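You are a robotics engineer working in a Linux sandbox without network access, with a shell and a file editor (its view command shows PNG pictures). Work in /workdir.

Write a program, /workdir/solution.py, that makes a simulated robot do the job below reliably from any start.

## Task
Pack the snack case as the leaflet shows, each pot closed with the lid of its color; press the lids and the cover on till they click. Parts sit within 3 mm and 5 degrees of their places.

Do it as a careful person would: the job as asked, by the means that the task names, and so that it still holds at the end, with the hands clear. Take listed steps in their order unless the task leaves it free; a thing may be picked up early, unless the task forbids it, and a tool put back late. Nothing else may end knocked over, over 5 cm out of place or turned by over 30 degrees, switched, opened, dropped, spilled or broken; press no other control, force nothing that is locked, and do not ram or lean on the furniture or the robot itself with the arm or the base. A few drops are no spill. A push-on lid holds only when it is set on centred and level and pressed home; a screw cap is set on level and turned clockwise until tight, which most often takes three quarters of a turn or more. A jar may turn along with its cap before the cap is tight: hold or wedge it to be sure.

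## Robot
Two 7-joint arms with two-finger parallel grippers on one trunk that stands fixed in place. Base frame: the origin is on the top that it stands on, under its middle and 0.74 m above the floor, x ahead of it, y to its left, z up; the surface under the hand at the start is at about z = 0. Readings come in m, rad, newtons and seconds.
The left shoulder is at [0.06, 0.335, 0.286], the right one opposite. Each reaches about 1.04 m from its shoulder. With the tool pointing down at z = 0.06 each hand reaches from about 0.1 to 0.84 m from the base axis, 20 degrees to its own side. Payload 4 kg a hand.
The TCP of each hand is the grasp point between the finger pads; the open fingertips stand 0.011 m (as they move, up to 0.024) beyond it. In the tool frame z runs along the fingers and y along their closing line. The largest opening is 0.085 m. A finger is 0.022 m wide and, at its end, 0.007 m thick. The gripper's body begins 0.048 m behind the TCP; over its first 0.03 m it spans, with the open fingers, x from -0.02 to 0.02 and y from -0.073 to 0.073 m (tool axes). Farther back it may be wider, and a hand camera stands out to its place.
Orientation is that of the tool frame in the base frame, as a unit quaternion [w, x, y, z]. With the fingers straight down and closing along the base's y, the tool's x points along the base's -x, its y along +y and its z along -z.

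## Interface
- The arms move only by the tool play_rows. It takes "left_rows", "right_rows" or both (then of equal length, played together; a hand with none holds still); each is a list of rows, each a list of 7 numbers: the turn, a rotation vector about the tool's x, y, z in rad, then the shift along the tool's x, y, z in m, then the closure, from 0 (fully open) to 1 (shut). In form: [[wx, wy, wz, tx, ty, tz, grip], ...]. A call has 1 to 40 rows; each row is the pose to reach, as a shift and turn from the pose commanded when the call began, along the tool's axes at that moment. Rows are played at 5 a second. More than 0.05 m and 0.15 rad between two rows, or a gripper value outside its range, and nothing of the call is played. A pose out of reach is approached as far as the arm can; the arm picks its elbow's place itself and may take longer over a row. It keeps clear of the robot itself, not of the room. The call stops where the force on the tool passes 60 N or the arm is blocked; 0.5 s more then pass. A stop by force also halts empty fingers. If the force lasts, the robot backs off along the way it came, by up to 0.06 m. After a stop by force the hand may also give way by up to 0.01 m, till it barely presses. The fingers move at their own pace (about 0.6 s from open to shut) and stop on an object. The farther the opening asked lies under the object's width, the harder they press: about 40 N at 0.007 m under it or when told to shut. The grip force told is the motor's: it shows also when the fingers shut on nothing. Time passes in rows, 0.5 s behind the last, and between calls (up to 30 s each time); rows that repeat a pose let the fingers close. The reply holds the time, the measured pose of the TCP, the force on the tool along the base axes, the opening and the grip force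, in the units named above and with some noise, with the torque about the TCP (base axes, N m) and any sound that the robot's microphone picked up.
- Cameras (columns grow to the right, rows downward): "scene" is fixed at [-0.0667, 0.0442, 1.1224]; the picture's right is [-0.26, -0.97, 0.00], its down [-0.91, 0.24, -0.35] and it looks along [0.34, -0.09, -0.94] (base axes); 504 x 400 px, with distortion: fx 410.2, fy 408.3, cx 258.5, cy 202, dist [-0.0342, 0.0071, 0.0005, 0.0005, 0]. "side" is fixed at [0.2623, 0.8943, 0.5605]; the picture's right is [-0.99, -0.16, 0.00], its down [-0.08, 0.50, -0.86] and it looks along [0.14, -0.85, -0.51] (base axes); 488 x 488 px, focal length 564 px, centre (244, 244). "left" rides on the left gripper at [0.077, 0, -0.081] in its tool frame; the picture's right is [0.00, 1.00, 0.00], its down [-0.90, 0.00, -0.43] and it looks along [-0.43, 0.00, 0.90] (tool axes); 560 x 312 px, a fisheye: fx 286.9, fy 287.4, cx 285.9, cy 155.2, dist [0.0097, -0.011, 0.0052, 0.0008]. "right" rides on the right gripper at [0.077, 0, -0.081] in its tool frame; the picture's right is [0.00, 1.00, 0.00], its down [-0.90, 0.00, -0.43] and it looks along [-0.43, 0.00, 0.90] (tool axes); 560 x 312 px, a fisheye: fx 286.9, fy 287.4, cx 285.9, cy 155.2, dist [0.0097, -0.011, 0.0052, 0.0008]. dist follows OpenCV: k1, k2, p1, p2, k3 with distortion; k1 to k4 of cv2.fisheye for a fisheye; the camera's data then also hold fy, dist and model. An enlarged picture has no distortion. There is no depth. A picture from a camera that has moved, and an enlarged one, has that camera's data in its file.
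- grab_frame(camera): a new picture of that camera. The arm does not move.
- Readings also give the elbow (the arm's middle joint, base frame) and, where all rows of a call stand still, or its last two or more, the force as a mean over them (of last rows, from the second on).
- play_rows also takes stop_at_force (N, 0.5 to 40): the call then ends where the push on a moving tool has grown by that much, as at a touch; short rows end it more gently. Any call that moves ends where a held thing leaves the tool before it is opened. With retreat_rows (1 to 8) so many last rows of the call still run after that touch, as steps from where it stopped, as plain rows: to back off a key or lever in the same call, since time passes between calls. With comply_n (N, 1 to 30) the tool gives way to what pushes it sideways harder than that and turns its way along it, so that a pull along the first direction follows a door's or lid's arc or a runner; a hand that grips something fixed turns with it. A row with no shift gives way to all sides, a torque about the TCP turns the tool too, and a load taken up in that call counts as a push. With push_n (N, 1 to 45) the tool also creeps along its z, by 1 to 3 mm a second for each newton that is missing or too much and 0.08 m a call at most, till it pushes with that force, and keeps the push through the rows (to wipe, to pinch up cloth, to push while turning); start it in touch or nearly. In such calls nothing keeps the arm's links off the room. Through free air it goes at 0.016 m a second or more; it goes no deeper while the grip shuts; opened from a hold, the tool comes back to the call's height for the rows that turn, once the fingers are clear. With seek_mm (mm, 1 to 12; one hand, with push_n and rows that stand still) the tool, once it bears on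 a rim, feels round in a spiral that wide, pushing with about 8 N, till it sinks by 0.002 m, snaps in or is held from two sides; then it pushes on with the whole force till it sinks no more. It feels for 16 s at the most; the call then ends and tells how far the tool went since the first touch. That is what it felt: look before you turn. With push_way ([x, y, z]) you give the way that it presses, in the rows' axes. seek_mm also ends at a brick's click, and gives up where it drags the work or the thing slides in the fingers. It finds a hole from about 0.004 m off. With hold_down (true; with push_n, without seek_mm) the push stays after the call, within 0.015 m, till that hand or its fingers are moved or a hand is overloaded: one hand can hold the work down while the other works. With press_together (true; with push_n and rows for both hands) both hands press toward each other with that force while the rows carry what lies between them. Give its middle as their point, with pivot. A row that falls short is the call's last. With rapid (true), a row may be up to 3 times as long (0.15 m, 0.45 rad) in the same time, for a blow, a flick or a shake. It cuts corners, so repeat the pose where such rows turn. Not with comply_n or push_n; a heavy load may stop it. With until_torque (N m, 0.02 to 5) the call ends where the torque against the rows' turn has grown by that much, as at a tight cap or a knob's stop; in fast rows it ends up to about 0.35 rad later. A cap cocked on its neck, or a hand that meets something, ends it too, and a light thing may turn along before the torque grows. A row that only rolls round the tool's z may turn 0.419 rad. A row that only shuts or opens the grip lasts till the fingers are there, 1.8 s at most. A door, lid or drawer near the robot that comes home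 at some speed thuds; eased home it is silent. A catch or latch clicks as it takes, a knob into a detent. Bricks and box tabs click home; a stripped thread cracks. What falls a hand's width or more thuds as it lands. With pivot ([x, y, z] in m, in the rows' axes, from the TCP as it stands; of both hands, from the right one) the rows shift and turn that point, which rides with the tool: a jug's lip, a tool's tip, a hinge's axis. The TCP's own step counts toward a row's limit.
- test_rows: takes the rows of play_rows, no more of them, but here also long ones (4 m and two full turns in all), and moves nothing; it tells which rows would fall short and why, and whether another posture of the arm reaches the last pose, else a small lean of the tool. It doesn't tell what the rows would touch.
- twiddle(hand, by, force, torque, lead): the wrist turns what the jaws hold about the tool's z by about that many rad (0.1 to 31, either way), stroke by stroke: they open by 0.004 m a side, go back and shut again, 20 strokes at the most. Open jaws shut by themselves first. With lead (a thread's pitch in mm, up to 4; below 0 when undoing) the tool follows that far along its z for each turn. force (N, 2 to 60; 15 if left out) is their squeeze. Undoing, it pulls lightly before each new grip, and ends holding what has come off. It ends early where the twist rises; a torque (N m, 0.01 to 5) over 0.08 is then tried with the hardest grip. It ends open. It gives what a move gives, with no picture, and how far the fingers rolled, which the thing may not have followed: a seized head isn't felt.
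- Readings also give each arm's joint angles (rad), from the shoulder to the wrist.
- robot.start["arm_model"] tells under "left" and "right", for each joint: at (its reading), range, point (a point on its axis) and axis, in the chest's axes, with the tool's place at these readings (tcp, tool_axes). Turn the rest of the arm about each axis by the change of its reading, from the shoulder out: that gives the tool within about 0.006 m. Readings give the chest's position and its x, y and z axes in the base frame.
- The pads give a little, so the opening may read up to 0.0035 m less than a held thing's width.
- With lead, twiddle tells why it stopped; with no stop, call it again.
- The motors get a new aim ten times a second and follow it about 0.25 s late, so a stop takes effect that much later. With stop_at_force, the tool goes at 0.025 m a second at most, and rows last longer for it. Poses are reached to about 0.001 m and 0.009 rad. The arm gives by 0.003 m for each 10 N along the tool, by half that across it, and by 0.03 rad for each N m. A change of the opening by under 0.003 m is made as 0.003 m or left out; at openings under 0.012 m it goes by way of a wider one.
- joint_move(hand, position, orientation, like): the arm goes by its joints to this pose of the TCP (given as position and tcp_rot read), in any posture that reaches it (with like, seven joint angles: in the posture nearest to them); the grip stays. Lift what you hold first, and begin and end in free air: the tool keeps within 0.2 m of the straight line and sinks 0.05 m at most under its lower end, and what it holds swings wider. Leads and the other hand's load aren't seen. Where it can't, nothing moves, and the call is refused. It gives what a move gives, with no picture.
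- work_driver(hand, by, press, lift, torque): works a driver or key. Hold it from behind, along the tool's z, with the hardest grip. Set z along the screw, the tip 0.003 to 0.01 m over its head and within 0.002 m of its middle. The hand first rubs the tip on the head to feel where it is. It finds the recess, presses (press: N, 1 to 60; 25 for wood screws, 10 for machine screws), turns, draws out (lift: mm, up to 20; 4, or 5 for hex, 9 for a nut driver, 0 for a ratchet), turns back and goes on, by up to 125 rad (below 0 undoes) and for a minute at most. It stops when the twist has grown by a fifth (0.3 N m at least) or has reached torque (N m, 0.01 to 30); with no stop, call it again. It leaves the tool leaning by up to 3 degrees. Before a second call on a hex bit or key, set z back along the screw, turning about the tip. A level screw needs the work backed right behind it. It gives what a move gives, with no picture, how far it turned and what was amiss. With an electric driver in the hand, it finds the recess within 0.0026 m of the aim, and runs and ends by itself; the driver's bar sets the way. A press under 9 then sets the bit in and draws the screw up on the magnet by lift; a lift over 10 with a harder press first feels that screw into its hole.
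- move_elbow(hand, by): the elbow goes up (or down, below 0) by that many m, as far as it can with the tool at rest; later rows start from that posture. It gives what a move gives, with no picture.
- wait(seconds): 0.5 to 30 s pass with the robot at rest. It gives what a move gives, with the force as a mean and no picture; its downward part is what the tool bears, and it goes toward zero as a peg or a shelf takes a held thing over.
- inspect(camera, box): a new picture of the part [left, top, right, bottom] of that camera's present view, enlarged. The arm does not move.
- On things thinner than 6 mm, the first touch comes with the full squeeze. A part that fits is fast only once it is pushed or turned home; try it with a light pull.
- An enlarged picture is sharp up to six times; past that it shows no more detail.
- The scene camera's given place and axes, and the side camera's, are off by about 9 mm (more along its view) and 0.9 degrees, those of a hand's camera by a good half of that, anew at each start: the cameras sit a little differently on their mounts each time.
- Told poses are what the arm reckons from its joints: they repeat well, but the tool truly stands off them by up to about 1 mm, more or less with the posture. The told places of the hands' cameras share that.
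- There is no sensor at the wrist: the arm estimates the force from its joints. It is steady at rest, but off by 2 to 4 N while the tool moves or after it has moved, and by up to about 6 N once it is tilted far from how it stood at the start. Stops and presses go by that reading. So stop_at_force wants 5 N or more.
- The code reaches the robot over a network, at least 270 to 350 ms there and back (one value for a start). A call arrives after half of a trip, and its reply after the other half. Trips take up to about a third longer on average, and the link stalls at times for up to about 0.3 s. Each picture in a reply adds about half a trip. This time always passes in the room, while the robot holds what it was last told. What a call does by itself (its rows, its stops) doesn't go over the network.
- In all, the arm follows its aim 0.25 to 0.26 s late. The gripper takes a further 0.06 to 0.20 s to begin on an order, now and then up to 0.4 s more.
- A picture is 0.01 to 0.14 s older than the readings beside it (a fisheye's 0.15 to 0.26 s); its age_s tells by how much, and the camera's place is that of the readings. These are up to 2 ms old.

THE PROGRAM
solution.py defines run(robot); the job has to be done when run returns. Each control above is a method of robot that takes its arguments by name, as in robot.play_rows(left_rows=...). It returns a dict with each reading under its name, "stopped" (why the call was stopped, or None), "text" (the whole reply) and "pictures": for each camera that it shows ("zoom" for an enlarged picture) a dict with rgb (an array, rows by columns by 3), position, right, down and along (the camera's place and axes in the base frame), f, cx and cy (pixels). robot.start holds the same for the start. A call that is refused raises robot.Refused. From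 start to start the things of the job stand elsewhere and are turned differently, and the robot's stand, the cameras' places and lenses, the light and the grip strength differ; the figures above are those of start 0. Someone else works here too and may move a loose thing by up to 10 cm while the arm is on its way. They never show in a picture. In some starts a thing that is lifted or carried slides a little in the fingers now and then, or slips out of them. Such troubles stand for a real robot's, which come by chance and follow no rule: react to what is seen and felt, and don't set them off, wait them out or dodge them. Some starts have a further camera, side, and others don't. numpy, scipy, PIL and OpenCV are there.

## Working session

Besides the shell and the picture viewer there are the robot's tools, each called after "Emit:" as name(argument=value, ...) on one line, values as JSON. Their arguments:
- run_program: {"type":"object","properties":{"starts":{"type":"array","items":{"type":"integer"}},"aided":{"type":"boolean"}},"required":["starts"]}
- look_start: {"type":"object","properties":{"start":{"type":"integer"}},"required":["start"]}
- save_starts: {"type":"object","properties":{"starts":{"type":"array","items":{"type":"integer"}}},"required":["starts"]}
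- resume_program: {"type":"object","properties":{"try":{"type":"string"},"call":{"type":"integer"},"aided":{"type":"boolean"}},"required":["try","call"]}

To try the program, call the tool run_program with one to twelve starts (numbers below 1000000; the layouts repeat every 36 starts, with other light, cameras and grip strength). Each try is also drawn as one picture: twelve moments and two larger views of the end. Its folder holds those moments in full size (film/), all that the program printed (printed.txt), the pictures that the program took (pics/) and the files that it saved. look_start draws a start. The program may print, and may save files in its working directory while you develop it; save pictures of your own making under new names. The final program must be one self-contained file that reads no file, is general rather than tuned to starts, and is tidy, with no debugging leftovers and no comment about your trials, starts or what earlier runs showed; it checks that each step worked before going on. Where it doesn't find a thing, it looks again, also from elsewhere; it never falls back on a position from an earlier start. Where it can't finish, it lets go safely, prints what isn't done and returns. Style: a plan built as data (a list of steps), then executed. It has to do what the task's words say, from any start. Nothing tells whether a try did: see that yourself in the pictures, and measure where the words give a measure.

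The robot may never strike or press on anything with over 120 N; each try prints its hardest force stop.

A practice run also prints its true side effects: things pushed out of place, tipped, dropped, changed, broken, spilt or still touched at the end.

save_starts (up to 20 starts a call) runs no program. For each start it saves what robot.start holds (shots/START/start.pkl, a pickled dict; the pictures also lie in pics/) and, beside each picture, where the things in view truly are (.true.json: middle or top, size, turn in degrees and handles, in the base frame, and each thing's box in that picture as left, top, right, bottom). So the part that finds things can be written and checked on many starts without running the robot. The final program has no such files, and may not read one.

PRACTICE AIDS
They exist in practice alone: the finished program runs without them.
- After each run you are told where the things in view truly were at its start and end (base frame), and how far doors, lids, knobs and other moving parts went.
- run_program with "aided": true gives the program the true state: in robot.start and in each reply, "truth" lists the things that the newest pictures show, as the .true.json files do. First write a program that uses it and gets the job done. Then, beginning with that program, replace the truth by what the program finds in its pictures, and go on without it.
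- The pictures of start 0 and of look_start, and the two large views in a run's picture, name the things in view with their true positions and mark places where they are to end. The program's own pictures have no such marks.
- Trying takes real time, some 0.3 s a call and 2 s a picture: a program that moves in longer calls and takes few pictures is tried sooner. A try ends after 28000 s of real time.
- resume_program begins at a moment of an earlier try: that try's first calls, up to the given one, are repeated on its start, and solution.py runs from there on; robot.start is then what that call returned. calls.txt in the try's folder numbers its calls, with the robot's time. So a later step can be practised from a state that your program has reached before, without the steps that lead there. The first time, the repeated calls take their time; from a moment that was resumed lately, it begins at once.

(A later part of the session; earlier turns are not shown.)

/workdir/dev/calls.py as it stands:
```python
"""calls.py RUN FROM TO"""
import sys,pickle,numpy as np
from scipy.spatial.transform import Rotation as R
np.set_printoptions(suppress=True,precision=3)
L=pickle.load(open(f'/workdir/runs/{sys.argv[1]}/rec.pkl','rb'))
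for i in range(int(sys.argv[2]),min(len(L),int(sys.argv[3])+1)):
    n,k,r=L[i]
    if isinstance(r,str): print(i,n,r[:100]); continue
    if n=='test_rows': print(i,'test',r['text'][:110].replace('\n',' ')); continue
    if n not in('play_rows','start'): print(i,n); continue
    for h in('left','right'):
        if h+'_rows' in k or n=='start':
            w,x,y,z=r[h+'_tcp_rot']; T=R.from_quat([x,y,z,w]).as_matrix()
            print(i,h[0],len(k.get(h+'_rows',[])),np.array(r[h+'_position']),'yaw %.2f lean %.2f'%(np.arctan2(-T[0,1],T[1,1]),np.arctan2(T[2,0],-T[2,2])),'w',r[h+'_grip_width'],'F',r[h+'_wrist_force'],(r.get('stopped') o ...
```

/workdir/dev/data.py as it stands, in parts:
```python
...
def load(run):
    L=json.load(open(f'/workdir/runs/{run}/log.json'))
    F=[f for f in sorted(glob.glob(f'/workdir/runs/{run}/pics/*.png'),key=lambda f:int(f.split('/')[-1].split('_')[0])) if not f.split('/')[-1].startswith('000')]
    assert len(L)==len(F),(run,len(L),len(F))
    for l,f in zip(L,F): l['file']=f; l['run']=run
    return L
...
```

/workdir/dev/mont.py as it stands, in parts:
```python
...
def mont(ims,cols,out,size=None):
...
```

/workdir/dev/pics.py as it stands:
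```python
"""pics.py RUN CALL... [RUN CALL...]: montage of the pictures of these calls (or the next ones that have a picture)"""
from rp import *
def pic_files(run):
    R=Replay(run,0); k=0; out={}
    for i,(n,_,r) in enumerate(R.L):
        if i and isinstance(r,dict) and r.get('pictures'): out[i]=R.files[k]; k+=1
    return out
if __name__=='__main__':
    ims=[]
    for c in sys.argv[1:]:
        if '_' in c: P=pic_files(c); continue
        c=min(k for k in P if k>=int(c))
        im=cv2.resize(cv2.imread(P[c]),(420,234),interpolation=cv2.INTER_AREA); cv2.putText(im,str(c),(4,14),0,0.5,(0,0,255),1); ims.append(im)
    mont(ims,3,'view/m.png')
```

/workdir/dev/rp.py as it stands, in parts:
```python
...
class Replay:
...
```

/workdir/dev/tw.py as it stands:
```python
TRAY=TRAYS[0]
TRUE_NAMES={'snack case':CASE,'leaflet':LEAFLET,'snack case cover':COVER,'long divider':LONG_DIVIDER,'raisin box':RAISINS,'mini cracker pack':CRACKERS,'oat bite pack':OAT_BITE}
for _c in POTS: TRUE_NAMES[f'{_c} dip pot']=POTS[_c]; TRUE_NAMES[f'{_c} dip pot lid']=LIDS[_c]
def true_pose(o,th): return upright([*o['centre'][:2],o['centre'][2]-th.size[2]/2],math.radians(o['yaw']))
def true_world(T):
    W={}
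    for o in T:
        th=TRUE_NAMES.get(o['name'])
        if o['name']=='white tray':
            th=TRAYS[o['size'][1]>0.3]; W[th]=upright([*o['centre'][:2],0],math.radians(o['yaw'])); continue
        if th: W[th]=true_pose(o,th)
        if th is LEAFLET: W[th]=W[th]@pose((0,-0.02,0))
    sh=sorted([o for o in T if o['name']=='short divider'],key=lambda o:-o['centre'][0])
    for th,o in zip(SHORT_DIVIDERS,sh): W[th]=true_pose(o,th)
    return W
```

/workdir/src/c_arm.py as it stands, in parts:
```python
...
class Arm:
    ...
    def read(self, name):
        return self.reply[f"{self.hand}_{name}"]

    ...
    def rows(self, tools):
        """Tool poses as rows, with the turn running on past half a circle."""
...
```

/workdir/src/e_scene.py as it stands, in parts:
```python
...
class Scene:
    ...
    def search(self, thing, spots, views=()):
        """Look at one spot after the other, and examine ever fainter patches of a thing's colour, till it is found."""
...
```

```bash
cd /workdir; sed -n 150,373p src/c_arm.py; cat > dev/e.py <<'E'
import pickle
for run,cs in (('033_start109',(319,320)),):
    L=pickle.load(open(f'/workdir/runs/{run}/rec.pkl','rb'))
    for c in cs: print(L[c][1]); print(L[c][2]['text'][:900]); print(L[c][2]['stopped'])
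E
cd dev; python3 e.py; python3 calls.py 033_start111 336 348 | cut -c1-200
```

```text
    def __init__(self, robot, hand):
        self.robot, self.hand = robot, hand
        self.reply = robot.start
        self.aim = self.tool
        self.trail = [self.tool]    # the rows played lately
        self.opening = min(self.width, FULL_OPENING)
        self.load = None
        self.grip = None            # the load's pose in the tool frame
        self.span = None            # the load's width between the fingers
        self.clicks = 0
        self.camera = inverse(self.tool) @ camera_pose(robot.start["pictures"][hand])
        self.mount = np.eye(4)      # how far the camera sits off its told place
        self.gains = np.ones(3)
        self.side = np.sign(SHOULDERS[hand][1])
        self.rest = tool_pose(RESTS[hand], -self.side * math.pi / 2)

    def read(self, name):
        return self.reply[f"{self.hand}_{name}"]

    @property
    def tool(self):
        w, x, y, z = self.read("tcp_rot")
        return pose(self.read("position"), Rotation.from_quat([x, y, z, w]).as_rotvec())

    @property
    def width(self):
        return self.read("grip_width")

    @property
    def twist(self):
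        """The twist as `posture` has it, on the turn that the last joint is on."""
        joint = self.read("joint angles")[6]
        rough = math.pi - self.side * joint
        return rough + wrap(posture(self.hand, [self.tool])[1][0] - rough)

    @property
    def held(self):
        """Where the load is."""
        return self.tool @ self.grip

    def holds(self):
        """Whether the load still keeps the fingers apart."""
        return self.opening + 0.001 < self.width < self.span + 0.003

    def picture(self, zoom=False):
        """A picture from the hand's camera, its place made to agree with the tool's reading."""
        if zoom:
            picture = self.robot.inspect(camera=self.hand, box=ZOOM_BOX)["pictures"]["zoom"]
        else:
            picture = self.robot.grab_frame(camera=self.hand)["pictures"][self.hand]
        told = camera_pose(picture) @ inverse(self.camera)
        return {**picture, "position": picture["position"] + (self.tool - told)[:3, 3]}

    def look(self, zoom=False):
        return View(self.picture(zoom), self.mount, self.gains, finger_blocks(self.tool, self.width))

    def blocks(self):
        """What the hand hides from the other one's camera."""
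        return finger_blocks(self.tool, self.width) + body_blocks(self.tool)

    def solids(self):
        """The room that the other arm has to leave to this hand, its forearm and its load."""
        tcp, camera, wrist = apply(self.tool, [(0, 0, 0), self.camera[:3, 3], (0, 0, -WRIST_TO_TCP)])
        spots = [(tcp, 0.085), (camera, 0.055)]
        spots += [(spot, 0.08) for spot in np.linspace(wrist, self.read("elbow"), 4)[:3]]
        solids = [prism(*spot[:2], radius=radius, top=TALL) for spot, radius in spots]
        return solids if self.load is None else np.vstack([solids, solids_of(self.load, self.held)])

    def rows(self, tools):
        """Tool poses as rows, with the turn running on past half a circle."""
        closure = float(np.clip(1 - self.opening / FULL_OPENING, 0, 1))
        rows, last = [], np.zeros(3)
        for relative in inverse(self.aim) @ np.asarray(tools):
            turn = turn_of(relative)
            last = min(turn, turn - 2 * math.pi * unit(turn), key=lambda way: np.linalg.norm(way - last))
            rows.append([*last.tolist(), *relative[:3, 3].tolist(), closure])
        return {f"{self.hand}_rows": rows}

    def play(self, tools, **options):
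        """Play tool poses as rows, 40 to a call; tells whether all of them were played."""
        for first in range(0, len(tools), 40):
            part = tools[first:first + 40]
            self.reply = self.robot.play_rows(**self.rows(part), **options)
            self.aim = self.tool
            reached = np.argmin([np.linalg.norm(row - self.tool) for row in part])
            self.trail = [*self.trail, *part[:reached + 1]][-LOSS_DELAY:]
            self.clicks += "snap" in self.reply["text"]
            if self.reply["stopped"] or "out of reach" in self.reply["text"]:
                return False
            error = inverse(self.tool) @ part[-1]
            if np.linalg.norm(error[:3, 3]) < 0.002 and "push_n" not in options:
                self.aim = self.tool @ pose(error[:3, 3] / 2, turn_of(error) / 2)
        return True

    def unwind(self):
        """Bring a shoulder that is bent backward round to its usual side, where its first joint has room."""
        joints = np.array(self.read("joint angles"))
        if joints[1] < 0:
            joints[:3] = wrap(joints[:3] * (1, -1, 1) + (math.pi, 0, math.pi))
            with contextlib.suppress(self.robot.Refused):
                self.reply = self.robot.joint_move(hand=self.hand, position=self.read("position"),
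                                                   orientation=self.read("tcp_rot"), like=joints.tolist())
                self.aim = self.tool

    def can_follow(self, path):
        """Ask the robot whether it could follow a path from where it is."""
        rows = paced([self.tool, *path], 0.06, 0.35)
        picks = np.unique(np.linspace(0, len(rows) - 1, 40).round().astype(int))
        try:
            reply = self.robot.test_rows(**self.rows([rows[index] for index in picks]))
        except self.robot.Refused:
            return False
        return "fall short" not in reply["text"]

    def routes(self, goal, solids):
        """Clear paths in reach, swinging about the shoulder; the plainest first."""
        start, twist, balls = self.tool, self.twist, self.balls()
        (yaw, lean), (goal_yaw, goal_lean) = tool_angles(start), tool_angles(goal)
        end_twist = posture(self.hand, [goal])[1][0]
        heading = [math.atan2(*(apply(end, [[0, 0, -WRIST_TO_TCP]])[0] - SHOULDERS[self.hand])[1::-1])
                   for end in (start, goal)]
        rough = end_twist - twist + heading[1] - heading[0]
        turn = rough + wrap(goal_yaw - yaw - rough)
        shares = np.linspace(0, 1, 21)
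        shoulder = SHOULDERS[self.hand] * (1, 1, 0)
        spokes = [complex(*(end[:2, 3] - shoulder[:2])) for end in (start, goal)]
        arc = np.interp(shares, (0, 1), np.abs(spokes)) * np.exp(1j * np.interp(shares, (0, 1), np.angle(spokes)))
        aside = 1j * np.exp(1j * np.angle(spokes[1] - spokes[0])) * np.sin(math.pi * shares)
        top = max(start[2, 3], goal[2, 3])
        shapes = sorted(itertools.product((0, 0.05, 0.11, 0.18), (0, 0.06, -0.06, 0.13, -0.13, 0.22, -0.22)),
                        key=lambda shape: 2 * shape[0] + abs(shape[1]))
        at_ends = gaps_between(balls, [start, goal], solids).min(1) - 0.001
        at_ends[solids[:, 6] == TALL] -= 0.5 * np.maximum(-at_ends[solids[:, 6] == TALL], 0)
        needs = np.minimum(np.where(solids[:, 7], LEAFLET_GAP, TRAVEL_GAP), at_ends)
        least = min(0.0, posture(self.hand, [start])[0][0] - 0.002)
        timings = np.clip([shares, 2 * shares - 1, 2 * shares], 0, 1)     # turning on the way, late or early
        for timing, (lift, bulge), level in itertools.product(timings, shapes, (False, True)):
            if lift and not level:
                continue
            track = arc + bulge * aside
            heights = np.interp(shares, (0, 1), [top + lift if level else end[2, 3] for end in (start, goal)])
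            path = [tool_pose(shoulder + place, yaw + share * turn, lean + share * (goal_lean - lean))
                    for share, place in zip(timing, np.c_[track.real, track.imag, heights])] + [goal]
            spare, twists = posture(self.hand, [start, *path])
            twists = np.unwrap(twists)
            twists += twist - twists[0]
            inside = max(math.pi - DEAD_TWIST, abs(twist - math.pi) + 0.1)
            if (spare.min() >= least and np.abs(twists - math.pi).max() <= inside
                    and np.all(gaps_between(balls, path, solids).min(1) >= needs)):
                yield path

    def balls(self):
        balls = hand_balls(max(self.opening, self.width))
        return balls if self.load is None else np.vstack([balls, load_balls(self.load, self.grip)])

    def route(self, goal, solids, then=()):
        """A path to the goal that the robot confirms, with the poses `then` after it; or None."""
        for path in itertools.islice(self.routes(goal, solids), 4):
            if self.can_follow([*path, *then]):
                return path
        return None

    def follow(self, path):
        step, turn = (0.045, 0.14) if self.load is None else (0.03, 0.12)
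        if not self.play(paced([self.tool, *path], step, turn, eased=True) + [path[-1]]):
            raise Setback(f"the {self.hand} arm was held up on its way")

    def travel(self, goal, solids):
        path = self.route(goal, solids)
        if path is None:
            raise Setback(f"the {self.hand} arm has no clear way")
        self.follow(path)

    def glide(self, goal, step=0.02, **options):
        """Go straight to the goal; tells whether the tool got there."""
        return self.play(paced([self.tool, goal], step, 0.1), **options)

    def settle(self, goal):
        """Take up what the joints left of the way to the goal."""
        for _ in range(3):
            if same_pose(self.tool, goal, 0.0004, 0.004):
                break
            self.play(paced([self.tool, goal], 0.01, 0.05) + [goal])

    def set_opening(self, opening):
        self.opening = opening
        self.play([self.tool] * 2)

    def clasp(self, thing, grip):
        """Close the fingers on a thing, and open them again unless they hold it; tells whether they do."""
        opening = self.opening
        self.load, self.grip = thing, flattened(thing, grip)
        self.grip[1, 3] -= apply(self.grip, [grip_middle(thing)])[0, 1]
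        self.span = width_in(thing, self.grip)
        self.set_opening(max(0, self.span - (CARTON_SQUEEZE if thing is RAISINS else STYLES[thing.kind].squeeze)))
        if not self.holds():
            self.load = None
            self.set_opening(opening)
        return self.load is not None

    def release(self, gap):
        self.load = None
        self.set_opening(self.span + 2 * gap)


def paced(path, step, turn, eased=False):
    """Rows along a path that lie at most `step` and `turn` apart."""
    path = np.asarray(path)
    turns = Rotation.from_matrix(np.swapaxes(path[:-1, :3, :3], 1, 2) @ path[1:, :3, :3]).as_rotvec()
    shifts = np.diff(path[:, :3, 3], axis=0)
    efforts = np.maximum(np.linalg.norm(shifts, axis=1) / step, np.linalg.norm(turns, axis=1) / turn)
    marks = np.r_[0, np.cumsum(efforts + 1e-9)]
    paces = np.ones(math.ceil(marks[-1]))
    if eased:
        paces = np.r_[0.3, 0.7, paces[1:], 0.7, 0.3]
    rows = []
    for mark in np.cumsum(paces) / paces.sum() * marks[-1]:
        leg = min(np.searchsorted(marks, mark) - 1, len(shifts) - 1)
        share = (mark - marks[leg]) / (marks[leg + 1] - marks[leg])
        rows.append(shifted(path[leg] @ pose(turn=turns[leg] * share), shifts[leg] * share))
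    return rows


{'left_rows': [[1.54597845483977e-16, 1.7174619760324623e-17, -0.00100432996739148, -0.0002626822628427339, 0.00034881263767905235, -0.00011426360018574472, 0.5705882352941176], [1.54597845483977e-16, 1.7174619760324623e-17, -0.00100432996739148, -0.0002626822628427339, 0.00034881263767905235, -0.00011426360018574472, 0.5705882352941176]]}
t: 606.5
left_position: [0.4482, 0.2801, 0.0391]
left_tcp_rot: [-0.003, 0.962, -0.273, -0.002]
left_wrist_force: [0.7, -0.3, -0.7]
left_torque: [-0.03, 0.09, 0.04]
left_grip_width: 0.0368
left_gripper_force: 0.1
left_joint angles: [0.079, 0.628, -0.072, 2.032, 0.106, 0.487, 0.323]
left_elbow: [0.3071, 0.3162, 0.6269]
right_position: [0.2693, -0.5697, 0.2502]
right_tcp_rot: [-0.003, -0.705, 0.709, -0.001]
right_wrist_force: [0.1, 3.0, 2.1]
right_torque: [-0.41, 0.17, -0.2]
right_grip_width: 0.0339
right_gripper_force: 0.0
right_joint angles: [-1.168, 0.106, -0.344, 1.95, 0.045, 1.089, -0.773]
right_elbow: [0.072, -0.372, 0.704]
left joints allow a turn about the tool's z of: [3.665, -4.538]
chest position: [-0.0001, 0.0001, 0.2859]
chest axes: [[1.0, 0.0, 0.0], [0.0, 1.0, 0.0], [0.0, 0.0, 1.0]]
stopped in row 2 (left hand): the held thing left the tool; the commanded pose is now the measu
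stopped in row 2 (left hand): the held thing left the tool; the commanded pose is now the measured one
{'left_rows': [[1.7388504409040079e-19, -1.2917625738275002e-19, 3.1693272053398755e-17, -2.7755575615628914e-17, 0.0, 0.0, 0.4117647058823529], [1.7388504409040079e-19, -1.2917625738275002e-19, 3.1693272053398755e-17, -2.7755575615628914e-17, 0.0, 0.0, 0.4117647058823529]]}
t: 608.7
left_position: [0.4479, 0.2801, 0.04]
left_tcp_rot: [-0.003, 0.962, -0.273, -0.002]
left_wrist_force: [1.7, -0.7, -0.6]
left_mean force: [0.74, -0.23, -0.82]
left_torque: [0.2, 0.36, -0.03]
left_grip_width: 0.0496
left_gripper_force: 0.0
left_joint angles: [0.079, 0.625, -0.073, 2.033, 0.106, 0.489, 0.323]
left_elbow: [0.306, 0.3159, 0.6269]
right_position: [0.2693, -0.5697, 0.2502]
right_tcp_rot: [-0.003, -0.705, 0.709, -0.001]
right_wrist_force: [-0.1, 2.7, 2.1]
right_mean force: [0.05, 2.75, 2.06]
right_torque: [-0.39, 0.11, -0.2]
right_grip_width: 0.0339
right_gripper_force: 0.0
right_joint angles: [-1.168, 0.106, -0.344, 1.95, 0.045, 1.089, -0.771]
right_elbow: [0.072, -0.372, 0.704]
left joints allow a turn about the tool's z of: [3.665, -4.538]
chest position: [-0.0001, 0.0001, 0.2859]
chest axes: [[1.0, 0.0, 0.0], [0.0, 1.0, 0.0], [0.0, 0.0, 1.0]]
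None
336 grab_frame
337 l 8 [ 0.23  -0.004  0.038] yaw 1.67 lean -0.00 w 0.0501 F [1.9, -1.1, -0.7] 
338 grab_frame
339 l 2 [ 0.229 -0.004  0.037] yaw 1.67 lean 0.00 w 0.0364 F [1.1, -1.4, -0.5] row 2 (left hand): the held thing left the tool; the comman
340 l 2 [ 0.229 -0.004  0.038] yaw 1.67 lean 0.00 w 0.0504 F [1.7, -0.7, -0.4] 
341 l 4 [ 0.23  -0.004  0.114] yaw 1.67 lean 0.00 w 0.0504 F [1.1, -1.0, -0.7] 
342 test every row is in reach
343 test every row is in reach
344 l 26 [0.249 0.68  0.252] yaw -1.57 lean 0.00 w 0.0504 F [1.1, -0.5, -0.1] 
345 test every row is in reach
346 r 19 [ 0.231 -0.006  0.146] yaw 1.83 lean -0.05 w 0.0852 F [-1.1, -0.9, -1.6] 
347 grab_frame
348 test every row is in reach
```

```bash
cd /workdir; grep -n -B2 -A22 '^class Style' src/d_grasp.py src/c_arm.py; grep -n 'CARTON_SQUEEZE' src/*; cat > dev/e.py <<'E'
import pickle,glob
for run,cs in (('033_start109',(316,318,324,327)),('033_start111',(336,338,347))):
    L=pickle.load(open(f'/workdir/runs/{run}/rec.pkl','rb'))
    for c in cs:
        print(run,c,[o for o in L[c][2].get('truth',[]) if 'crack' in o['name']])
E
cd dev; python3 e.py | cut -c1-400; python3 pics.py 033_start109 316 318 324 327; ls ../runs/033_start109; cat ../runs/033_start109/printed.txt | tail -5 | cut -c1-300
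```

```text
src/d_grasp.py-11-
src/d_grasp.py-12-@dataclass(frozen=True)
src/d_grasp.py:13:class Style:
src/d_grasp.py-14-    """How a kind of thing is handled."""
src/d_grasp.py-15-    depths: dict        # heights of the fingertips over its underside, each with a cost
src/d_grasp.py-16-    gaps: tuple         # open on each side of it: to take it; to leave it, or where room is short
src/d_grasp.py-17-    squeeze: float      # opening asked under its width
src/d_grasp.py-18-    lean_cost: float
src/d_grasp.py-19-    carry: float        # height of its underside on the way
src/d_grasp.py-20-    clear: float        # this far over its seat, it touches nothing
src/d_grasp.py-21-    watched: bool = False   # the other hand's camera has to see it in the fingers
src/d_grasp.py-22-
src/d_grasp.py-23-
src/d_grasp.py-24-STYLES = {
src/d_grasp.py-25-    "divider": Style({0.018: 0, 0.022: 0.4}, (0.008, 0.005), 0.008, 1.0, 0.095, 0.056, watched=True),
src/d_grasp.py-26-    "pot": Style({0.012: 0, 0.015: 0.4, 0.018: 0.8, 0.022: 1.2}, (0.004, 0.002), 0.008, 4.0, 0.074, 0.006),
src/d_grasp.py-27-    "lid": Style({0.0015: 0, 0.0077: 2.0}, (0.004, 0.002), 0.008, 8.0, 0.095, 0.012),
src/d_grasp.py-28-    "pack": Style({0.004: 0, 0.007: 0.4, 0.010: 0.8, 0.013: 1.2, 0.016: 1.6}, (0.004, 0.002), 0.0055, 4.0, 0.074, 0.006),
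src/d_grasp.py-29-    "cover": Style({0.014: 0}, (0.008, 0.005), 0.008, 8.0, 0.090, 0.015, watched=True),
src/d_grasp.py-30-}
src/d_grasp.py-31-CARTON_SQUEEZE = 0.0045     # the raisin box is stiff, but a harder grip dents it
src/d_grasp.py-32-
src/d_grasp.py-33-
src/d_grasp.py-34-@dataclass
src/d_grasp.py-35-class Grasp:
src/c_arm.py:345:        self.set_opening(max(0, self.span - (CARTON_SQUEEZE if thing is RAISINS else STYLES[thing.kind].squeeze)))
src/d_grasp.py:31:CARTON_SQUEEZE = 0.0045     # the raisin box is stiff, but a harder grip dents it
033_start109 316 [{'name': 'mini cracker pack', 'centre': [0.45, 0.28, 0.02], 'size': [0.046, 0.042, 0.03], 'yaw': 148.0, 'tilt': 0, 'foot_top_z': [0.005, 0.035]}]
033_start109 318 [{'name': 'mini cracker pack', 'centre': [0.45, 0.28, 0.02], 'size': [0.046, 0.042, 0.03], 'yaw': 148.0, 'tilt': 0, 'foot_top_z': [0.005, 0.035]}]
033_start109 324 [{'name': 'mini cracker pack', 'centre': [0.45, 0.28, 0.02], 'size': [0.046, 0.042, 0.03], 'yaw': 148.0, 'tilt': 0, 'foot_top_z': [0.005, 0.035]}]
033_start109 327 [{'name': 'mini cracker pack', 'centre': [0.45, 0.28, 0.02], 'size': [0.046, 0.042, 0.03], 'yaw': 148.0, 'tilt': 0, 'foot_top_z': [0.005, 0.035]}]
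033_start111 336 [{'name': 'mini cracker pack', 'centre': [0.23, -0.004, 0.015], 'size': [0.046, 0.042, 0.03], 'yaw': 96.0, 'tilt': 0, 'foot_top_z': [0.0, 0.03]}]
033_start111 338 [{'name': 'mini cracker pack', 'centre': [0.23, -0.004, 0.015], 'size': [0.046, 0.042, 0.03], 'yaw': 96.0, 'tilt': 0, 'foot_top_z': [0.0, 0.03]}]
033_start111 347 [{'name': 'mini cracker pack', 'centre': [0.23, -0.004, 0.015], 'size': [0.046, 0.042, 0.03], 'yaw': 96.0, 'tilt': 0, 'foot_top_z': [0.0, 0.03]}]
calls.txt
film
film.png
out.txt
pics
printed.txt
rec.pkl
solution.py
Stopped: the cracker pack would not go into its place.
 real 3721
```

View /workdir/dev/view/m.png

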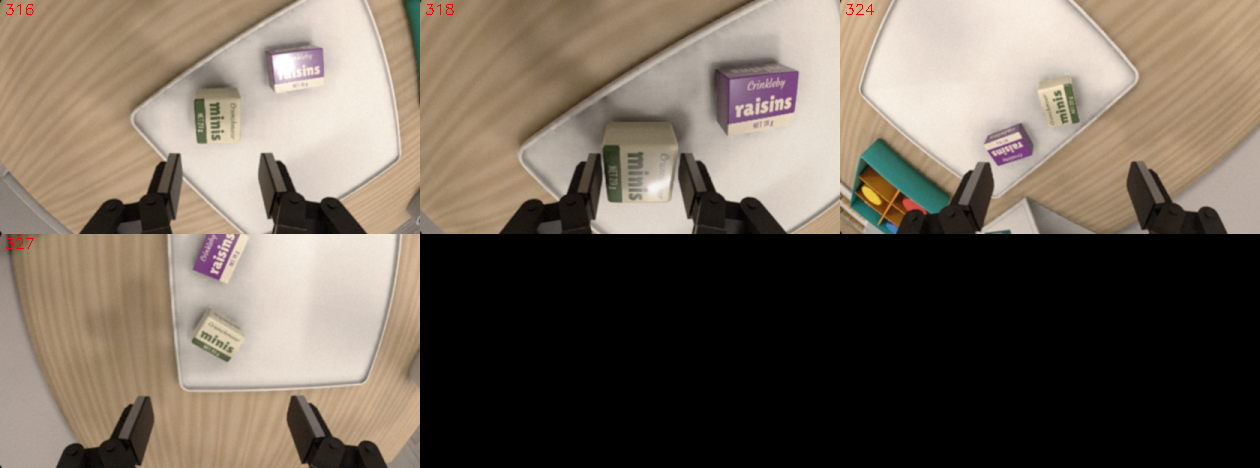

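```bash
cd /workdir/dev; cat sq.py; cat grip.py | head -40; grep -n 'clasp\|def ' hook.py | head -30
```

```text
LEVELS={0.359:(5,7,9,5,5,6),0.355:(6,8,11,6,7,9),0.377:(7,10,13,8,10,60),0.343:(8,9,12,10,13,60)}
def run(robot):
    arms={h:Arm(robot,h) for h in SHOULDERS}; W=true_world(robot.start['truth'])
    S=lambda *skip: np.vstack([solids_of(k,v) for k,v in W.items() if k not in skip]+[ROBOT_SOLIDS])
    for a in list(arms.values())[::-1]: a.travel(a.rest,S())
    for th,sq in zip((*POTS.values(),OAT_BITE,CRACKERS,RAISINS),LEVELS[round(W[CASE][0,3],3)]):
        w=grip_width(th); g=sorted(grasps(th,W[th],[(W[th],0)],S(th)),key=lambda g:g.hand!='left')[0]; a=arms[g.hand]
        take=W[th]@inverse(g.grip); a.opening=w+0.008
        try:
            a.travel(shifted(take,UP*HOVER),S()); a.glide(take,0.01); out=[]
            a.set_opening(max(0,w-sq/1000))
            for k in range(3):
                out.append(f"{1000*(w-a.width):.1f}mm/{a.read('gripper_force')}N"); a.reply=robot.wait(seconds=3)
            print(th.name,sq,*out)
            a.set_opening(w+0.008); a.glide(shifted(take,UP*HOVER))
            if g.hand=='right': a.travel(a.rest,S())
        except Setback as e: print(th.name,e)
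import sys,json,glob; sys.path.insert(0,'/workdir/dev')
from mlib import *; from mont import mont
fs=sorted(glob.glob('/workdir/runs/007_start0/pics/*zoom.png')); ims=[]
for f,R in zip(fs,(down(-np.pi/2),down(0))):
    cam=json.load(open(f[:-3]+'json')); im=cv2.imread(f)
    u,v=np.meshgrid(np.arange(-0.12,0.12,0.0003),np.arange(0.2,-0.04,-0.0003))
    P=np.stack([0.36-u,np.full_like(u,-0.05),0.2+v],-1); uv=project(cam,P).astype(np.float32)
    o=cv2.remap(im,uv[...,0],uv[...,1],cv2.INTER_CUBIC); o=(255*(o/255.)**0.6).astype(np.uint8)
    for k in range(-12,13,2):
        x=int((k*0.01+0.12)/0.0003); cv2.line(o,(x,0),(x,800),(0,255,255),1); cv2.putText(o,str(k*10),(x+2,12),0,0.4,(0,0,255),1)
    for k in range(-4,21,2):
        y=int((0.2-k*0.01)/0.0003); cv2.line(o,(0,y),(800,y),(0,255,255),1); cv2.putText(o,str(k*10),(2,y-2),0,0.4,(0,0,255),1)
    ims.append(o)
mont(ims,2,'/workdir/dev/view/m.png')
7:    def __init__(s,robot): s.r=robot; s.start=robot.start; s.Refused=robot.Refused; s.log=[('start',{},s.strip(robot.start))]; s.T=robot.start.get('truth',[]); s.t=0; s.n=0
8:    def strip(s,r):
10:    def __getattr__(s,name):
11:        def call(**k):
22:def _true(th,near):
26:def _cmp(th,w,rel=None):
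34:def fit(*a,**k):
39:def _wrap(cls,name,after,before=None):
41:    def g(self,*a,**k):
68:def run(robot):
```

```bash
cd /workdir/dev; cat hook.py | sed -n 1,80p | cut -c1-220; for f in $(grep -l 'mm/' ../runs/0[01]*/printed.txt); do echo $f; grep 'mm/' $f | cut -c1-150; done | head -40
```

```text
# ======== development hooks ========
import json,time,sys,pickle,traceback
_real_run=run
class _Rec:
    def __init__(s,robot): s.r=robot; s.start=robot.start; s.Refused=robot.Refused; s.log=[('start',{},s.strip(robot.start))]; s.T=robot.start.get('truth',[]); s.t=0; s.n=0
    def strip(s,r):
        r=dict(r); r['pictures']={k:{a:b for a,b in p.items() if a!='rgb'} for k,p in r.get('pictures',{}).items()}; return r
    def __getattr__(s,name):
        def call(**k):
            s.n+=1
            try: r=getattr(s.r,name)(**k)
            except s.Refused as e: s.log.append((name,k,str(e))); print('   refused',name,str(e)[:150]); raise
            s.log.append((name,k,s.strip(r))); s.t=r.get('t',s.t)
            if name in('grab_frame','inspect'): s.T=r.get('truth',[])
            ex=[l[:110] for l in r['text'].split('\n') if l.startswith(('stopped','heard')) or 'out of reach' in l]
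            if 'push_n' in k: h='left' if 'left_rows' in k else 'right'; ex.append(f"push {k['push_n']} {r[h+'_wrist_force']} {np.round(1000*np.array(r[h+'_position']),1)}")
            if ex and name!='test_rows': print(f'   [{s.n}]',' | '.join(ex).replace('the force on the tool changed by as much as was asked','touch')[:100])
            return r
        return call
def _true(th,near):
    c=[o for o in REC.T if TRUE_NAMES.get(o['name']) is th or (o['name']=='short divider' and th in SHORT_DIVIDERS)]
    if not c: return None
    o=min(c,key=lambda o:distance(true_pose(o,th),near)); return true_pose(o,th),o
def _cmp(th,w,rel=None):
    t=_true(th,w)
    if t is None: return 'unseen'
    T=t[0]; c=_true(CASE,w)
    if rel is not None and c: T=rel@inverse(c[0])@T
    d=1000*(middle_of(th,w)-middle_of(th,T)); y=0 if is_round(th) else math.degrees(wrap(yaw_of(w)-yaw_of(T),math.pi))
    return f"{'!!' if np.linalg.norm(d)>2.6 else ''}e({d[0]:.1f},{d[1]:.1f},{d[2]:.1f},{y:.1f}) tilt {math.degrees(tilt_of(w)):.0f}/{t[1]['tilt']}"
_fit=fit; SC=[]
def fit(*a,**k):
    s=_fit(*a,**k); SC.append(f'{a[0].kind[:2]}{100*s.score:.0f}/{s.points}')
    if FITHOOK: FITHOOK(s,*a,**k)
    return s
FITHOOK=None
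def _wrap(cls,name,after,before=None):
    f=getattr(cls,name)
    def g(self,*a,**k):
        if before: print(f'[{REC.n}] {REC.t:.0f}s',before(self,*a,**k))
        if after: SC.clear()
        r=f(self,*a,**k)
        if after: print(f'  [{REC.n}] {name}',after(self,r,*a,**k),' '.join(SC[-7:]))
        return r
    setattr(cls,name,g)
_wrap(Packer,'carry_out',None,lambda s,st:'== '+st.thing.name)
_wrap(Packer,'set_aside',None,lambda s,a:'!! set_aside')
_wrap(Packer,'look_closely',None,lambda s,t:'!! look_closely '+t.name+' '+' '.join(SC[-2:]))
_wrap(Scene,'examine',lambda s,r,th,*a,**k:(SC.clear(),f"!! {th.name} {r} "+(f"{np.round(s.world[th][:3,3],3)} "+_cmp(th,s.world[th]) if r else ''))[1])
_wrap(Scene,'search',None,lambda s,t,*a:'!! search '+t.name)
_wrap(Packer,'nudge',None,lambda s,t:'!! nudge')
_wrap(Packer,'make_room',None,lambda s,t:'!! nudge make_room')
_wrap(Packer,'hand_over',lambda s,r,g,st:f"holder {s.holder() and s.holder().hand}",lambda s,g,st:f'!! hand_over {g.hand} tilt {tilt_of(g.grip):.2f}')
_wrap(Packer,'pass_load',lambda s,r,g,t,grip:f"{r} widths {g.width} {t.width}")
_wrap(Packer,'clear_hands',None,lambda s:'== end')
_wrap(Packer,'press',lambda s,r,st:'')
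_wrap(Packer,'regroup',None,lambda s:'!! regroup '+' '.join(SC[-5:]))
_wrap(Packer,'review',None,lambda s,st:'== review')
_wrap(Scene,'spot',lambda s,r,th,*a,**k:(SC.sort(key=lambda x:-int(x[2:].split('/')[0])),SC.__delitem__(slice(2,None)),f"{th.name} {r and np.round(s.world[th][:3,3],3)}")[2])
_wrap(Scene,'aim_camera',lambda s,r,arm,*a,**k:f"{r} {arm.hand} {np.round(arm.tool[:3,3],2)} {np.round(tool_angles(arm.tool),2)}")
_wrap(Packer,'approach',lambda s,r,st:f"{r[0].hand} {np.round(tool_angles(r[0].tool),2)} {np.round(1000*inverse(r[1])[:3,3])}")
_wrap(Scene,'measure',lambda s,r,th,*a:_cmp(th,s.world[th]))
_wrap(Packer,'measure_load',lambda s,r,arm,st,*a,**k:"%.1f %.1f "%tuple(1000*np.array(stray(st.thing,arm.held,s.seat(st))))+_cmp(arm.load,arm.held,s.world[CASE]))
_wrap(Packer,'has_settled',lambda s,r,arm,st:("ok " if r else "!! no ")+"%.1f %.1f "%tuple(1000*np.array(stray(st.thing,arm.held,s.seat(st))))+('' if STYLES[st.thing.kind].watched else _cmp(arm.load,arm.held,s.world[CASE
_wrap(Packer,'check',lambda s,r,arm,st:("stray %.1f %.1f "%tuple(1000*np.array(stray(st.thing,s.world[st.thing],s.seat(st)))) if st.support in s.world else '')+_cmp(st.thing,s.world[st.thing],s.world[CASE]))
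def run(robot):
    global REC
    REC=_Rec(robot); t=time.time(); old=sys.stdout; np.set_printoptions(suppress=True)
    live=type(robot).__name__!='Replay'
    if live: sys.stdout=open('out.txt','w')
    try: _real_run(REC)
    except Exception: print('!! ERROR',traceback.format_exc())
    if live:
        sys.stdout.close(); sys.stdout=old; pickle.dump(REC.log,open('rec.pkl','wb'))
        print(''.join(l for l in open('out.txt') if l.startswith(('Stopped','!! ERR'))),'real',round(time.time()-t))
../runs/014_start0/printed.txt
red pot ['3:2.9mm/1.9N ', '6:3.6mm/10.8N ', '9:4.0mm/20.3N ', '12:5.7mm/23.1N ', '16:6.8mm/33.9N ', '60:6.8mm/34.2N ']
yellow lid ['3:0.2mm/17.7N ', '6:0.2mm/23.4N ', '9:0.2mm/38.6N ', '12:0.2mm/39.7N ', '16:0.2mm/38.8N ', '60:0.2mm/38.8N ']
oat bite pack ['3:1.2mm/6.3N ', '6:2.4mm/18.1N ', '9:4.0mm/24.5N ', '12:6.1mm/23.7N ', '16:7.2mm/34.1N ', '60:7.2mm/34.5N ']
cracker pack ['3:1.5mm/4.9N ', '6:4.0mm/10.1N ', '9:6.3mm/9.4N ', '12:8.9mm/14.0N ', '16:13.2mm/12.6N ', '60:22.9mm/29.0N ']
raisin box ['3:0.3mm/10.6N ', '6:0.8mm/22.0N ', '9:2.0mm/33.7N ', '12:2.0mm/33.4N ', '16:2.0mm/33.8N ', '60:2.0mm/33.5N ']
../runs/015_start0/printed.txt
blue pot 5 1.5mm/11.3N 1.5mm/10.9N 1.5mm/11.0N
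yellow pot 7 2.4mm/18.4N 2.4mm/17.8N 2.4mm/17.7N
red pot 9 2.9mm/22.7N 2.9mm/23.0N 2.9mm/23.3N
oat bite pack 5 1.9mm/11.8N 1.9mm/11.9N 1.9mm/11.3N
cracker pack 5 3.1mm/10.0N 3.1mm/9.3N 3.1mm/9.6N
raisin box 6 0.8mm/23.0N 0.8mm/23.1N 0.8mm/22.6N
../runs/015_start3/printed.txt
blue pot 6 2.1mm/9.4N 2.1mm/9.0N 2.1mm/9.3N
yellow pot 8 2.1mm/16.7N 2.1mm/16.2N 2.1mm/16.3N
red pot 11 2.7mm/21.7N 2.7mm/21.4N 2.7mm/21.3N
oat bite pack 6 2.1mm/12.6N 2.1mm/12.4N 2.1mm/13.0N
cracker pack 7 2.7mm/13.1N 3.1mm/12.7N 3.1mm/12.5N
raisin box 9 0.7mm/27.2N 0.7mm/27.1N 0.7mm/27.1N
../runs/015_start4/printed.txt
blue pot 7 2.2mm/15.6N 2.2mm/16.1N 2.2mm/16.0N
yellow pot 10 2.6mm/26.1N 2.6mm/21.2N 2.6mm/21.1N
red pot 13 3.8mm/27.8N 3.8mm/27.5N 3.8mm/27.9N
oat bite pack 8 3.1mm/16.1N 3.1mm/15.8N 3.1mm/15.5N
cracker pack 10 6.5mm/11.0N 6.9mm/12.0N 6.9mm/12.0N
raisin box 60 0.9mm/34.2N 0.9mm/34.6N 0.9mm/34.7N
../runs/015_start9/printed.txt
blue pot 8 2.5mm/18.4N 2.5mm/17.9N 2.5mm/18.1N
yellow pot 9 3.5mm/25.7N 3.3mm/18.2N 3.3mm/17.8N
red pot 12 3.5mm/25.7N 3.5mm/25.7N 4.0mm/25.6N
oat bite pack 10 4.0mm/24.9N 4.0mm/25.2N 4.0mm/24.9N
cracker pack 13 8.5mm/15.4N 8.5mm/16.5N 8.5mm/16.6N
raisin box 60 1.2mm/29.7N 1.2mm/29.6N 1.2mm/29.8N
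```

```bash
cd /workdir/dev; cat > e.py <<'E'
import pickle,glob,re,sys,os,numpy as np
want={'cr':0.042,'oat':0.030,'rai':0.036}
for d in sorted(glob.glob('/workdir/runs/0[23]*')):
    if not os.path.exists(d+'/rec.pkl') or not os.path.exists(d+'/out.txt'): continue
    t=open(d+'/out.txt').read()
    m=re.search(r'\[(\d+)\] \d+s == '+sys.argv[1],t)
    if not m: continue
    L=pickle.load(open(d+'/rec.pkl','rb')); i0=int(m.group(1))
    out=[]
    for i in range(i0,min(i0+40,len(L))):
        n,k,r=L[i]
        if n!='play_rows' or isinstance(r,str): continue
        h='left' if 'left_rows' in k else 'right'; rows=k[h+'_rows']; op=(1-rows[-1][6])*0.085
        if len(rows)==2 and op<float(sys.argv[2]) and op>0.015 and not out:
            seq=[(L[j][2][h+'_grip_width']*1000,L[j][2][h+'_gripper_force']) for j in range(i,min(i+8,len(L))) if L[j][0]=='play_rows' and not isinstance(L[j][2],str)]
            before=[L[j][2][h+'_grip_width']*1000 for j in range(i-4,i) if L[j][0]=='play_rows'][-1]
            out=[f"{os.path.basename(d)} {h[0]} {before:.1f}>{op*1000:.1f}: "+' '.join(f'{w:.1f}/{f:.0f}' for w,f in seq[:4])+(' LEFT' if r['stopped'] else '')]
    print(*out)
E
python3 e.py cracker 0.042
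```

```text
020_start4 l 50.3>36.5: 39.4/8 39.4/8 39.4/8 39.4/8
021_start7 l 50.4>36.5: 39.9/10 39.9/9 39.9/9 39.9/9
025_start14 r 50.0>36.5: 39.6/8 39.6/8 39.6/8 39.6/8
025_start2 l 50.4>36.5: 38.4/14 38.9/12 38.9/13 38.9/11
025_start5 l 50.0>36.5: 39.5/10 39.5/10 39.5/10 39.5/10
025_start6 r 50.5>36.5: 39.3/9 39.3/10 39.3/10 39.3/9

027_start11 r 49.9>36.5: 38.7/10 38.7/10 38.7/11 38.7/10
027_start17 l 50.4>36.5: 38.3/10 38.3/8 38.3/8 38.3/8
027_start2 l 49.9>36.5: 39.6/15 38.9/13 38.9/13 38.9/13
027_start3 l 50.0>36.5: 39.7/10 39.7/9 39.7/10 39.7/11
027_start34 r 50.4>36.5: 39.2/10 39.2/10 39.2/11 39.2/10
027_start6 r 50.5>36.5: 39.3/9 39.3/9 39.3/9 39.3/9
028_start1 l 50.0>36.5: 39.3/9 39.3/9 39.3/9 39.3/9
028_start10 l 50.4>36.5: 39.2/9 39.2/9 39.2/9 39.2/8
028_start12 l 50.0>36.5: 38.8/11 38.8/8 38.8/8 38.8/8
028_start13 l 50.4>36.5: 39.6/10 39.6/10 39.6/10 39.6/10
028_start14 r 50.4>36.5: 39.6/8 39.6/8 39.6/8 39.6/7
028_start25 l 50.4>36.5: 38.9/9 38.9/8 38.9/8 38.9/8
028_start32 l 49.9>36.5: 39.8/11 39.8/11 39.8/12 39.8/11
028_start4 l 50.3>36.5: 39.4/9 39.4/8 39.4/8 39.4/8
028_start5 l 50.4>36.5: 39.5/10 39.5/10 39.5/10 39.5/10
028_start7 l 50.0>36.5: 39.9/8 39.9/8 39.9/8 39.9/8
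028_start8 r 50.0>36.5: 38.8/8 38.8/8 38.8/8 38.8/8
028_start9 r 49.9>36.5: 39.5/11 39.5/10 39.5/10 39.5/11
029_start51 r 49.9>36.5: 40.2/10 39.8/10 39.8/10 39.8/10
029_start52 l 50.4>36.5: 39.2/12 38.8/10 38.8/10 38.8/10
029_start55 r 50.4>36.5: 39.1/12 39.1/11 39.1/12 39.1/12
029_start56 l 50.4>36.5: 39.6/10 39.6/10 39.6/10 39.6/10
029_start57 l 50.4>36.5: 39.5/11 39.5/11 39.5/12 39.5/11
029_start58 l 50.5>36.5: 39.6/9 39.6/10 39.6/10 39.6/10
029_start59 l 49.6>36.5: 39.7/10 39.7/11 39.7/9 39.7/11
029_start60 l 50.3>36.5: 40.2/8 40.2/9 40.2/8 40.2/8
029_start62 l 50.5>36.5: 39.5/9 39.5/8 39.5/9 39.5/9
029_start63 l 50.4>36.5: 39.5/8 39.5/7 39.5/8 39.5/7
029_start64 r 50.5>36.5: 39.7/8 39.7/9 36.3/0 36.3/0
030_start65 l 50.4>36.5: 39.2/9 39.2/9 47.6/0 36.9/0
030_start66 r 50.0>36.5: 39.6/10 39.6/11 39.6/11 39.6/10
030_start67 l 50.4>36.5: 39.6/10 39.6/10 48.0/0 36.1/0
030_start89 l 50.4>36.5: 39.2/9 39.2/8 39.2/9 39.2/9
032_start54 l 50.3>36.5: 39.5/11 39.5/10 48.1/0 37.2/0
032_start71 r 49.9>36.5: 39.7/9 39.0/8 39.0/8 39.0/9
032_start72 l 50.0>36.5: 38.4/12 38.4/12 48.1/0 36.9/0
032_start74 l 50.6>36.5: 38.7/11 38.4/10 38.4/10 38.4/10
032_start78 r 50.0>36.5: 39.6/9 39.6/9 48.4/0 36.4/0
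033_start100 r 50.4>36.5: 39.6/10 39.6/9 39.6/9 39.6/9
033_start101 l 49.9>36.5: 38.4/10 38.4/10 38.4/10 38.4/10
033_start102 r 50.4>36.5: 38.8/15 38.8/13 38.8/13 38.8/13
033_start103 l 50.5>36.5: 38.4/11 38.4/10 38.4/10 38.4/10
033_start104 l 50.0>36.5: 39.2/10 39.2/10 39.2/10 39.2/10
033_start105 r 50.4>36.5: 39.6/9 39.6/9 39.6/9 39.6/10
033_start106 r 50.0>36.5: 39.2/9 39.2/9 39.2/10 39.2/9
033_start107 l 50.0>36.5: 38.8/9 38.8/8 38.8/8 38.8/9
033_start108 l 50.6>36.5: 39.0/7 39.0/7 36.5/0 36.5/0
033_start109 l 50.4>36.5: 36.8/0 49.6/0 49.6/0 85.1/0 LEFT
033_start110 l 49.9>36.5: 39.6/11 39.6/10 39.6/10 39.6/10
033_start111 l 50.1>36.5: 36.4/0 50.4/0 50.4/0 50.4/0 LEFT
```

```bash
cd /workdir/dev; for r in ../runs/033_start1*; do echo -n "$(basename $r) "; grep -A6 '== cracker' $r/out.txt | grep -E 'approach|measure ' | cut -c1-70 | head -3 | tr '\n' ' ' | sed 's/ \+/ /g'; echo; done; cat > e.py <<'E'
import cv2,glob,sys,subprocess,numpy as np
from rp import *
def pic(run,call):
    R=Replay(run,10**9); k=0
    for i,(n,_,r) in enumerate(R.L[1:],1):
        if not isinstance(r,str) and r.get('pictures'):
            if i>=call: return cv2.imread(R.files[k])
            k+=1
ims=[]
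for run,c,box in (('033_start109',316,(230,90,350,210)),('033_start109',324,(230,80,350,200)),('033_start109',327,(230,80,350,200)),('033_start109',330,(230,80,350,200)),('033_start111',336,(230,90,350,210)),('033_start111',347,(230,80,350,200)),('033_start111',350,(230,80,350,200)),('033_start111',353,(230,80,350,200))):
    ims.append(cv2.resize(pic(run,c)[box[1]:box[3],box[0]:box[2]],None,fx=2.5,fy=2.5,interpolation=cv2.INTER_CUBIC))
mont(ims,4,'/workdir/dev/view/m.png')
E
python3 e.py
```

```text
033_start100  [345] approach right [-2.05 0.01] [-0. 0. 35.] [346] measure e(-0.4,0.7,0.0,0.1) tilt 0/0 pa35/72 pa36/72 [348] measure e(-0.4,-0.3,0.0,0.6) tilt 0/0 pa46/102 pa46/102 
033_start101  [319] approach left [1.14 0.18] [-4. 0. 40.] [320] measure e(-0.0,-0.6,0.0,-0.3) tilt 0/0 pa41/68 pa41/68 [322] measure e(-0.5,-0.8,0.0,-0.3) tilt 0/0 pa39/71 pa39/71 
033_start102  [344] approach right [ 2.3 -0. ] [-0. 0. 35.] [345] measure e(0.1,-0.1,0.0,0.3) tilt 0/0 pa38/68 pa38/68 [347] measure e(0.4,0.2,0.0,0.4) tilt 0/0 pa50/102 pa49/102 
033_start103  [353] approach left [0.83 0. ] [ 0. -0. 35.] [354] measure e(0.2,-0.2,0.0,-0.9) tilt 0/0 pa43/81 pa43/81 [356] measure e(0.2,0.5,0.0,-1.1) tilt 0/0 pa48/102 pa49/102 
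033_start104  [436] approach left [2.57 0. ] [ 0. -0. 35.] [437] measure e(-0.2,-0.1,0.0,0.1) tilt 0/0 pa41/76 pa41/76 [439] measure e(-0.5,-0.3,0.0,-0.2) tilt 0/0 pa48/102 pa48/102 
033_start105  [331] approach right [-3.04 -0. ] [-0. 0. 35.] [332] measure e(0.5,0.3,0.0,0.0) tilt 0/0 pa34/79 pa34/79 [334] measure e(0.5,0.5,0.0,-0.3) tilt 0/0 pa44/102 pa44/102 
033_start106  [343] approach right [-1.75 0. ] [ 0. -0. 35.] [344] measure e(-1.0,-0.1,0.0,-0.1) tilt 0/0 pa33/102 pa34/102 [346] measure e(-0.7,-0.2,0.0,0.6) tilt 0/0 pa37/102 pa37/102 
033_start107  [378] approach left [-3. 0.] [-0. 0. 35.] [379] measure e(-0.9,0.1,0.0,-0.8) tilt 0/0 pa32/75 pa33/76 [381] measure e(-0.5,0.4,0.0,-0.7) tilt 0/0 pa40/102 pa40/102 
033_start108  [351] approach left [-2.83 0. ] [ 0. -0. 35.] [352] measure e(0.4,0.5,0.0,-0.2) tilt 0/0 pa44/71 pa44/71 [354] measure e(0.1,0.1,0.0,-0.6) tilt 0/0 pa46/102 pa46/102 
033_start109  [315] approach left [2.56 0. ] [-0. 0. 35.] [316] measure e(-1.5,0.0,0.0,0.2) tilt 0/0 pa36/102 pa36/102 [318] measure e(-1.4,-0.6,0.0,0.2) tilt 0/0 pa45/102 pa45/102 
033_start110  [364] approach left [-1.08 -0. ] [-0. 0. 38.] [365] measure e(-2.3,0.3,0.0,1.3) tilt 0/0 pa42/72 pa42/72 [367] measure e(-1.5,0.3,0.0,1.1) tilt 0/0 pa41/102 pa41/102 
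033_start111  [335] approach left [1.68 0. ] [-0. 0. 38.] [336] measure e(-0.3,0.1,0.0,-0.2) tilt 0/0 pa48/76 pa48/77 [338] measure e(-0.2,-0.2,0.0,0.3) tilt 0/0 pa40/102 pa40/102 
```

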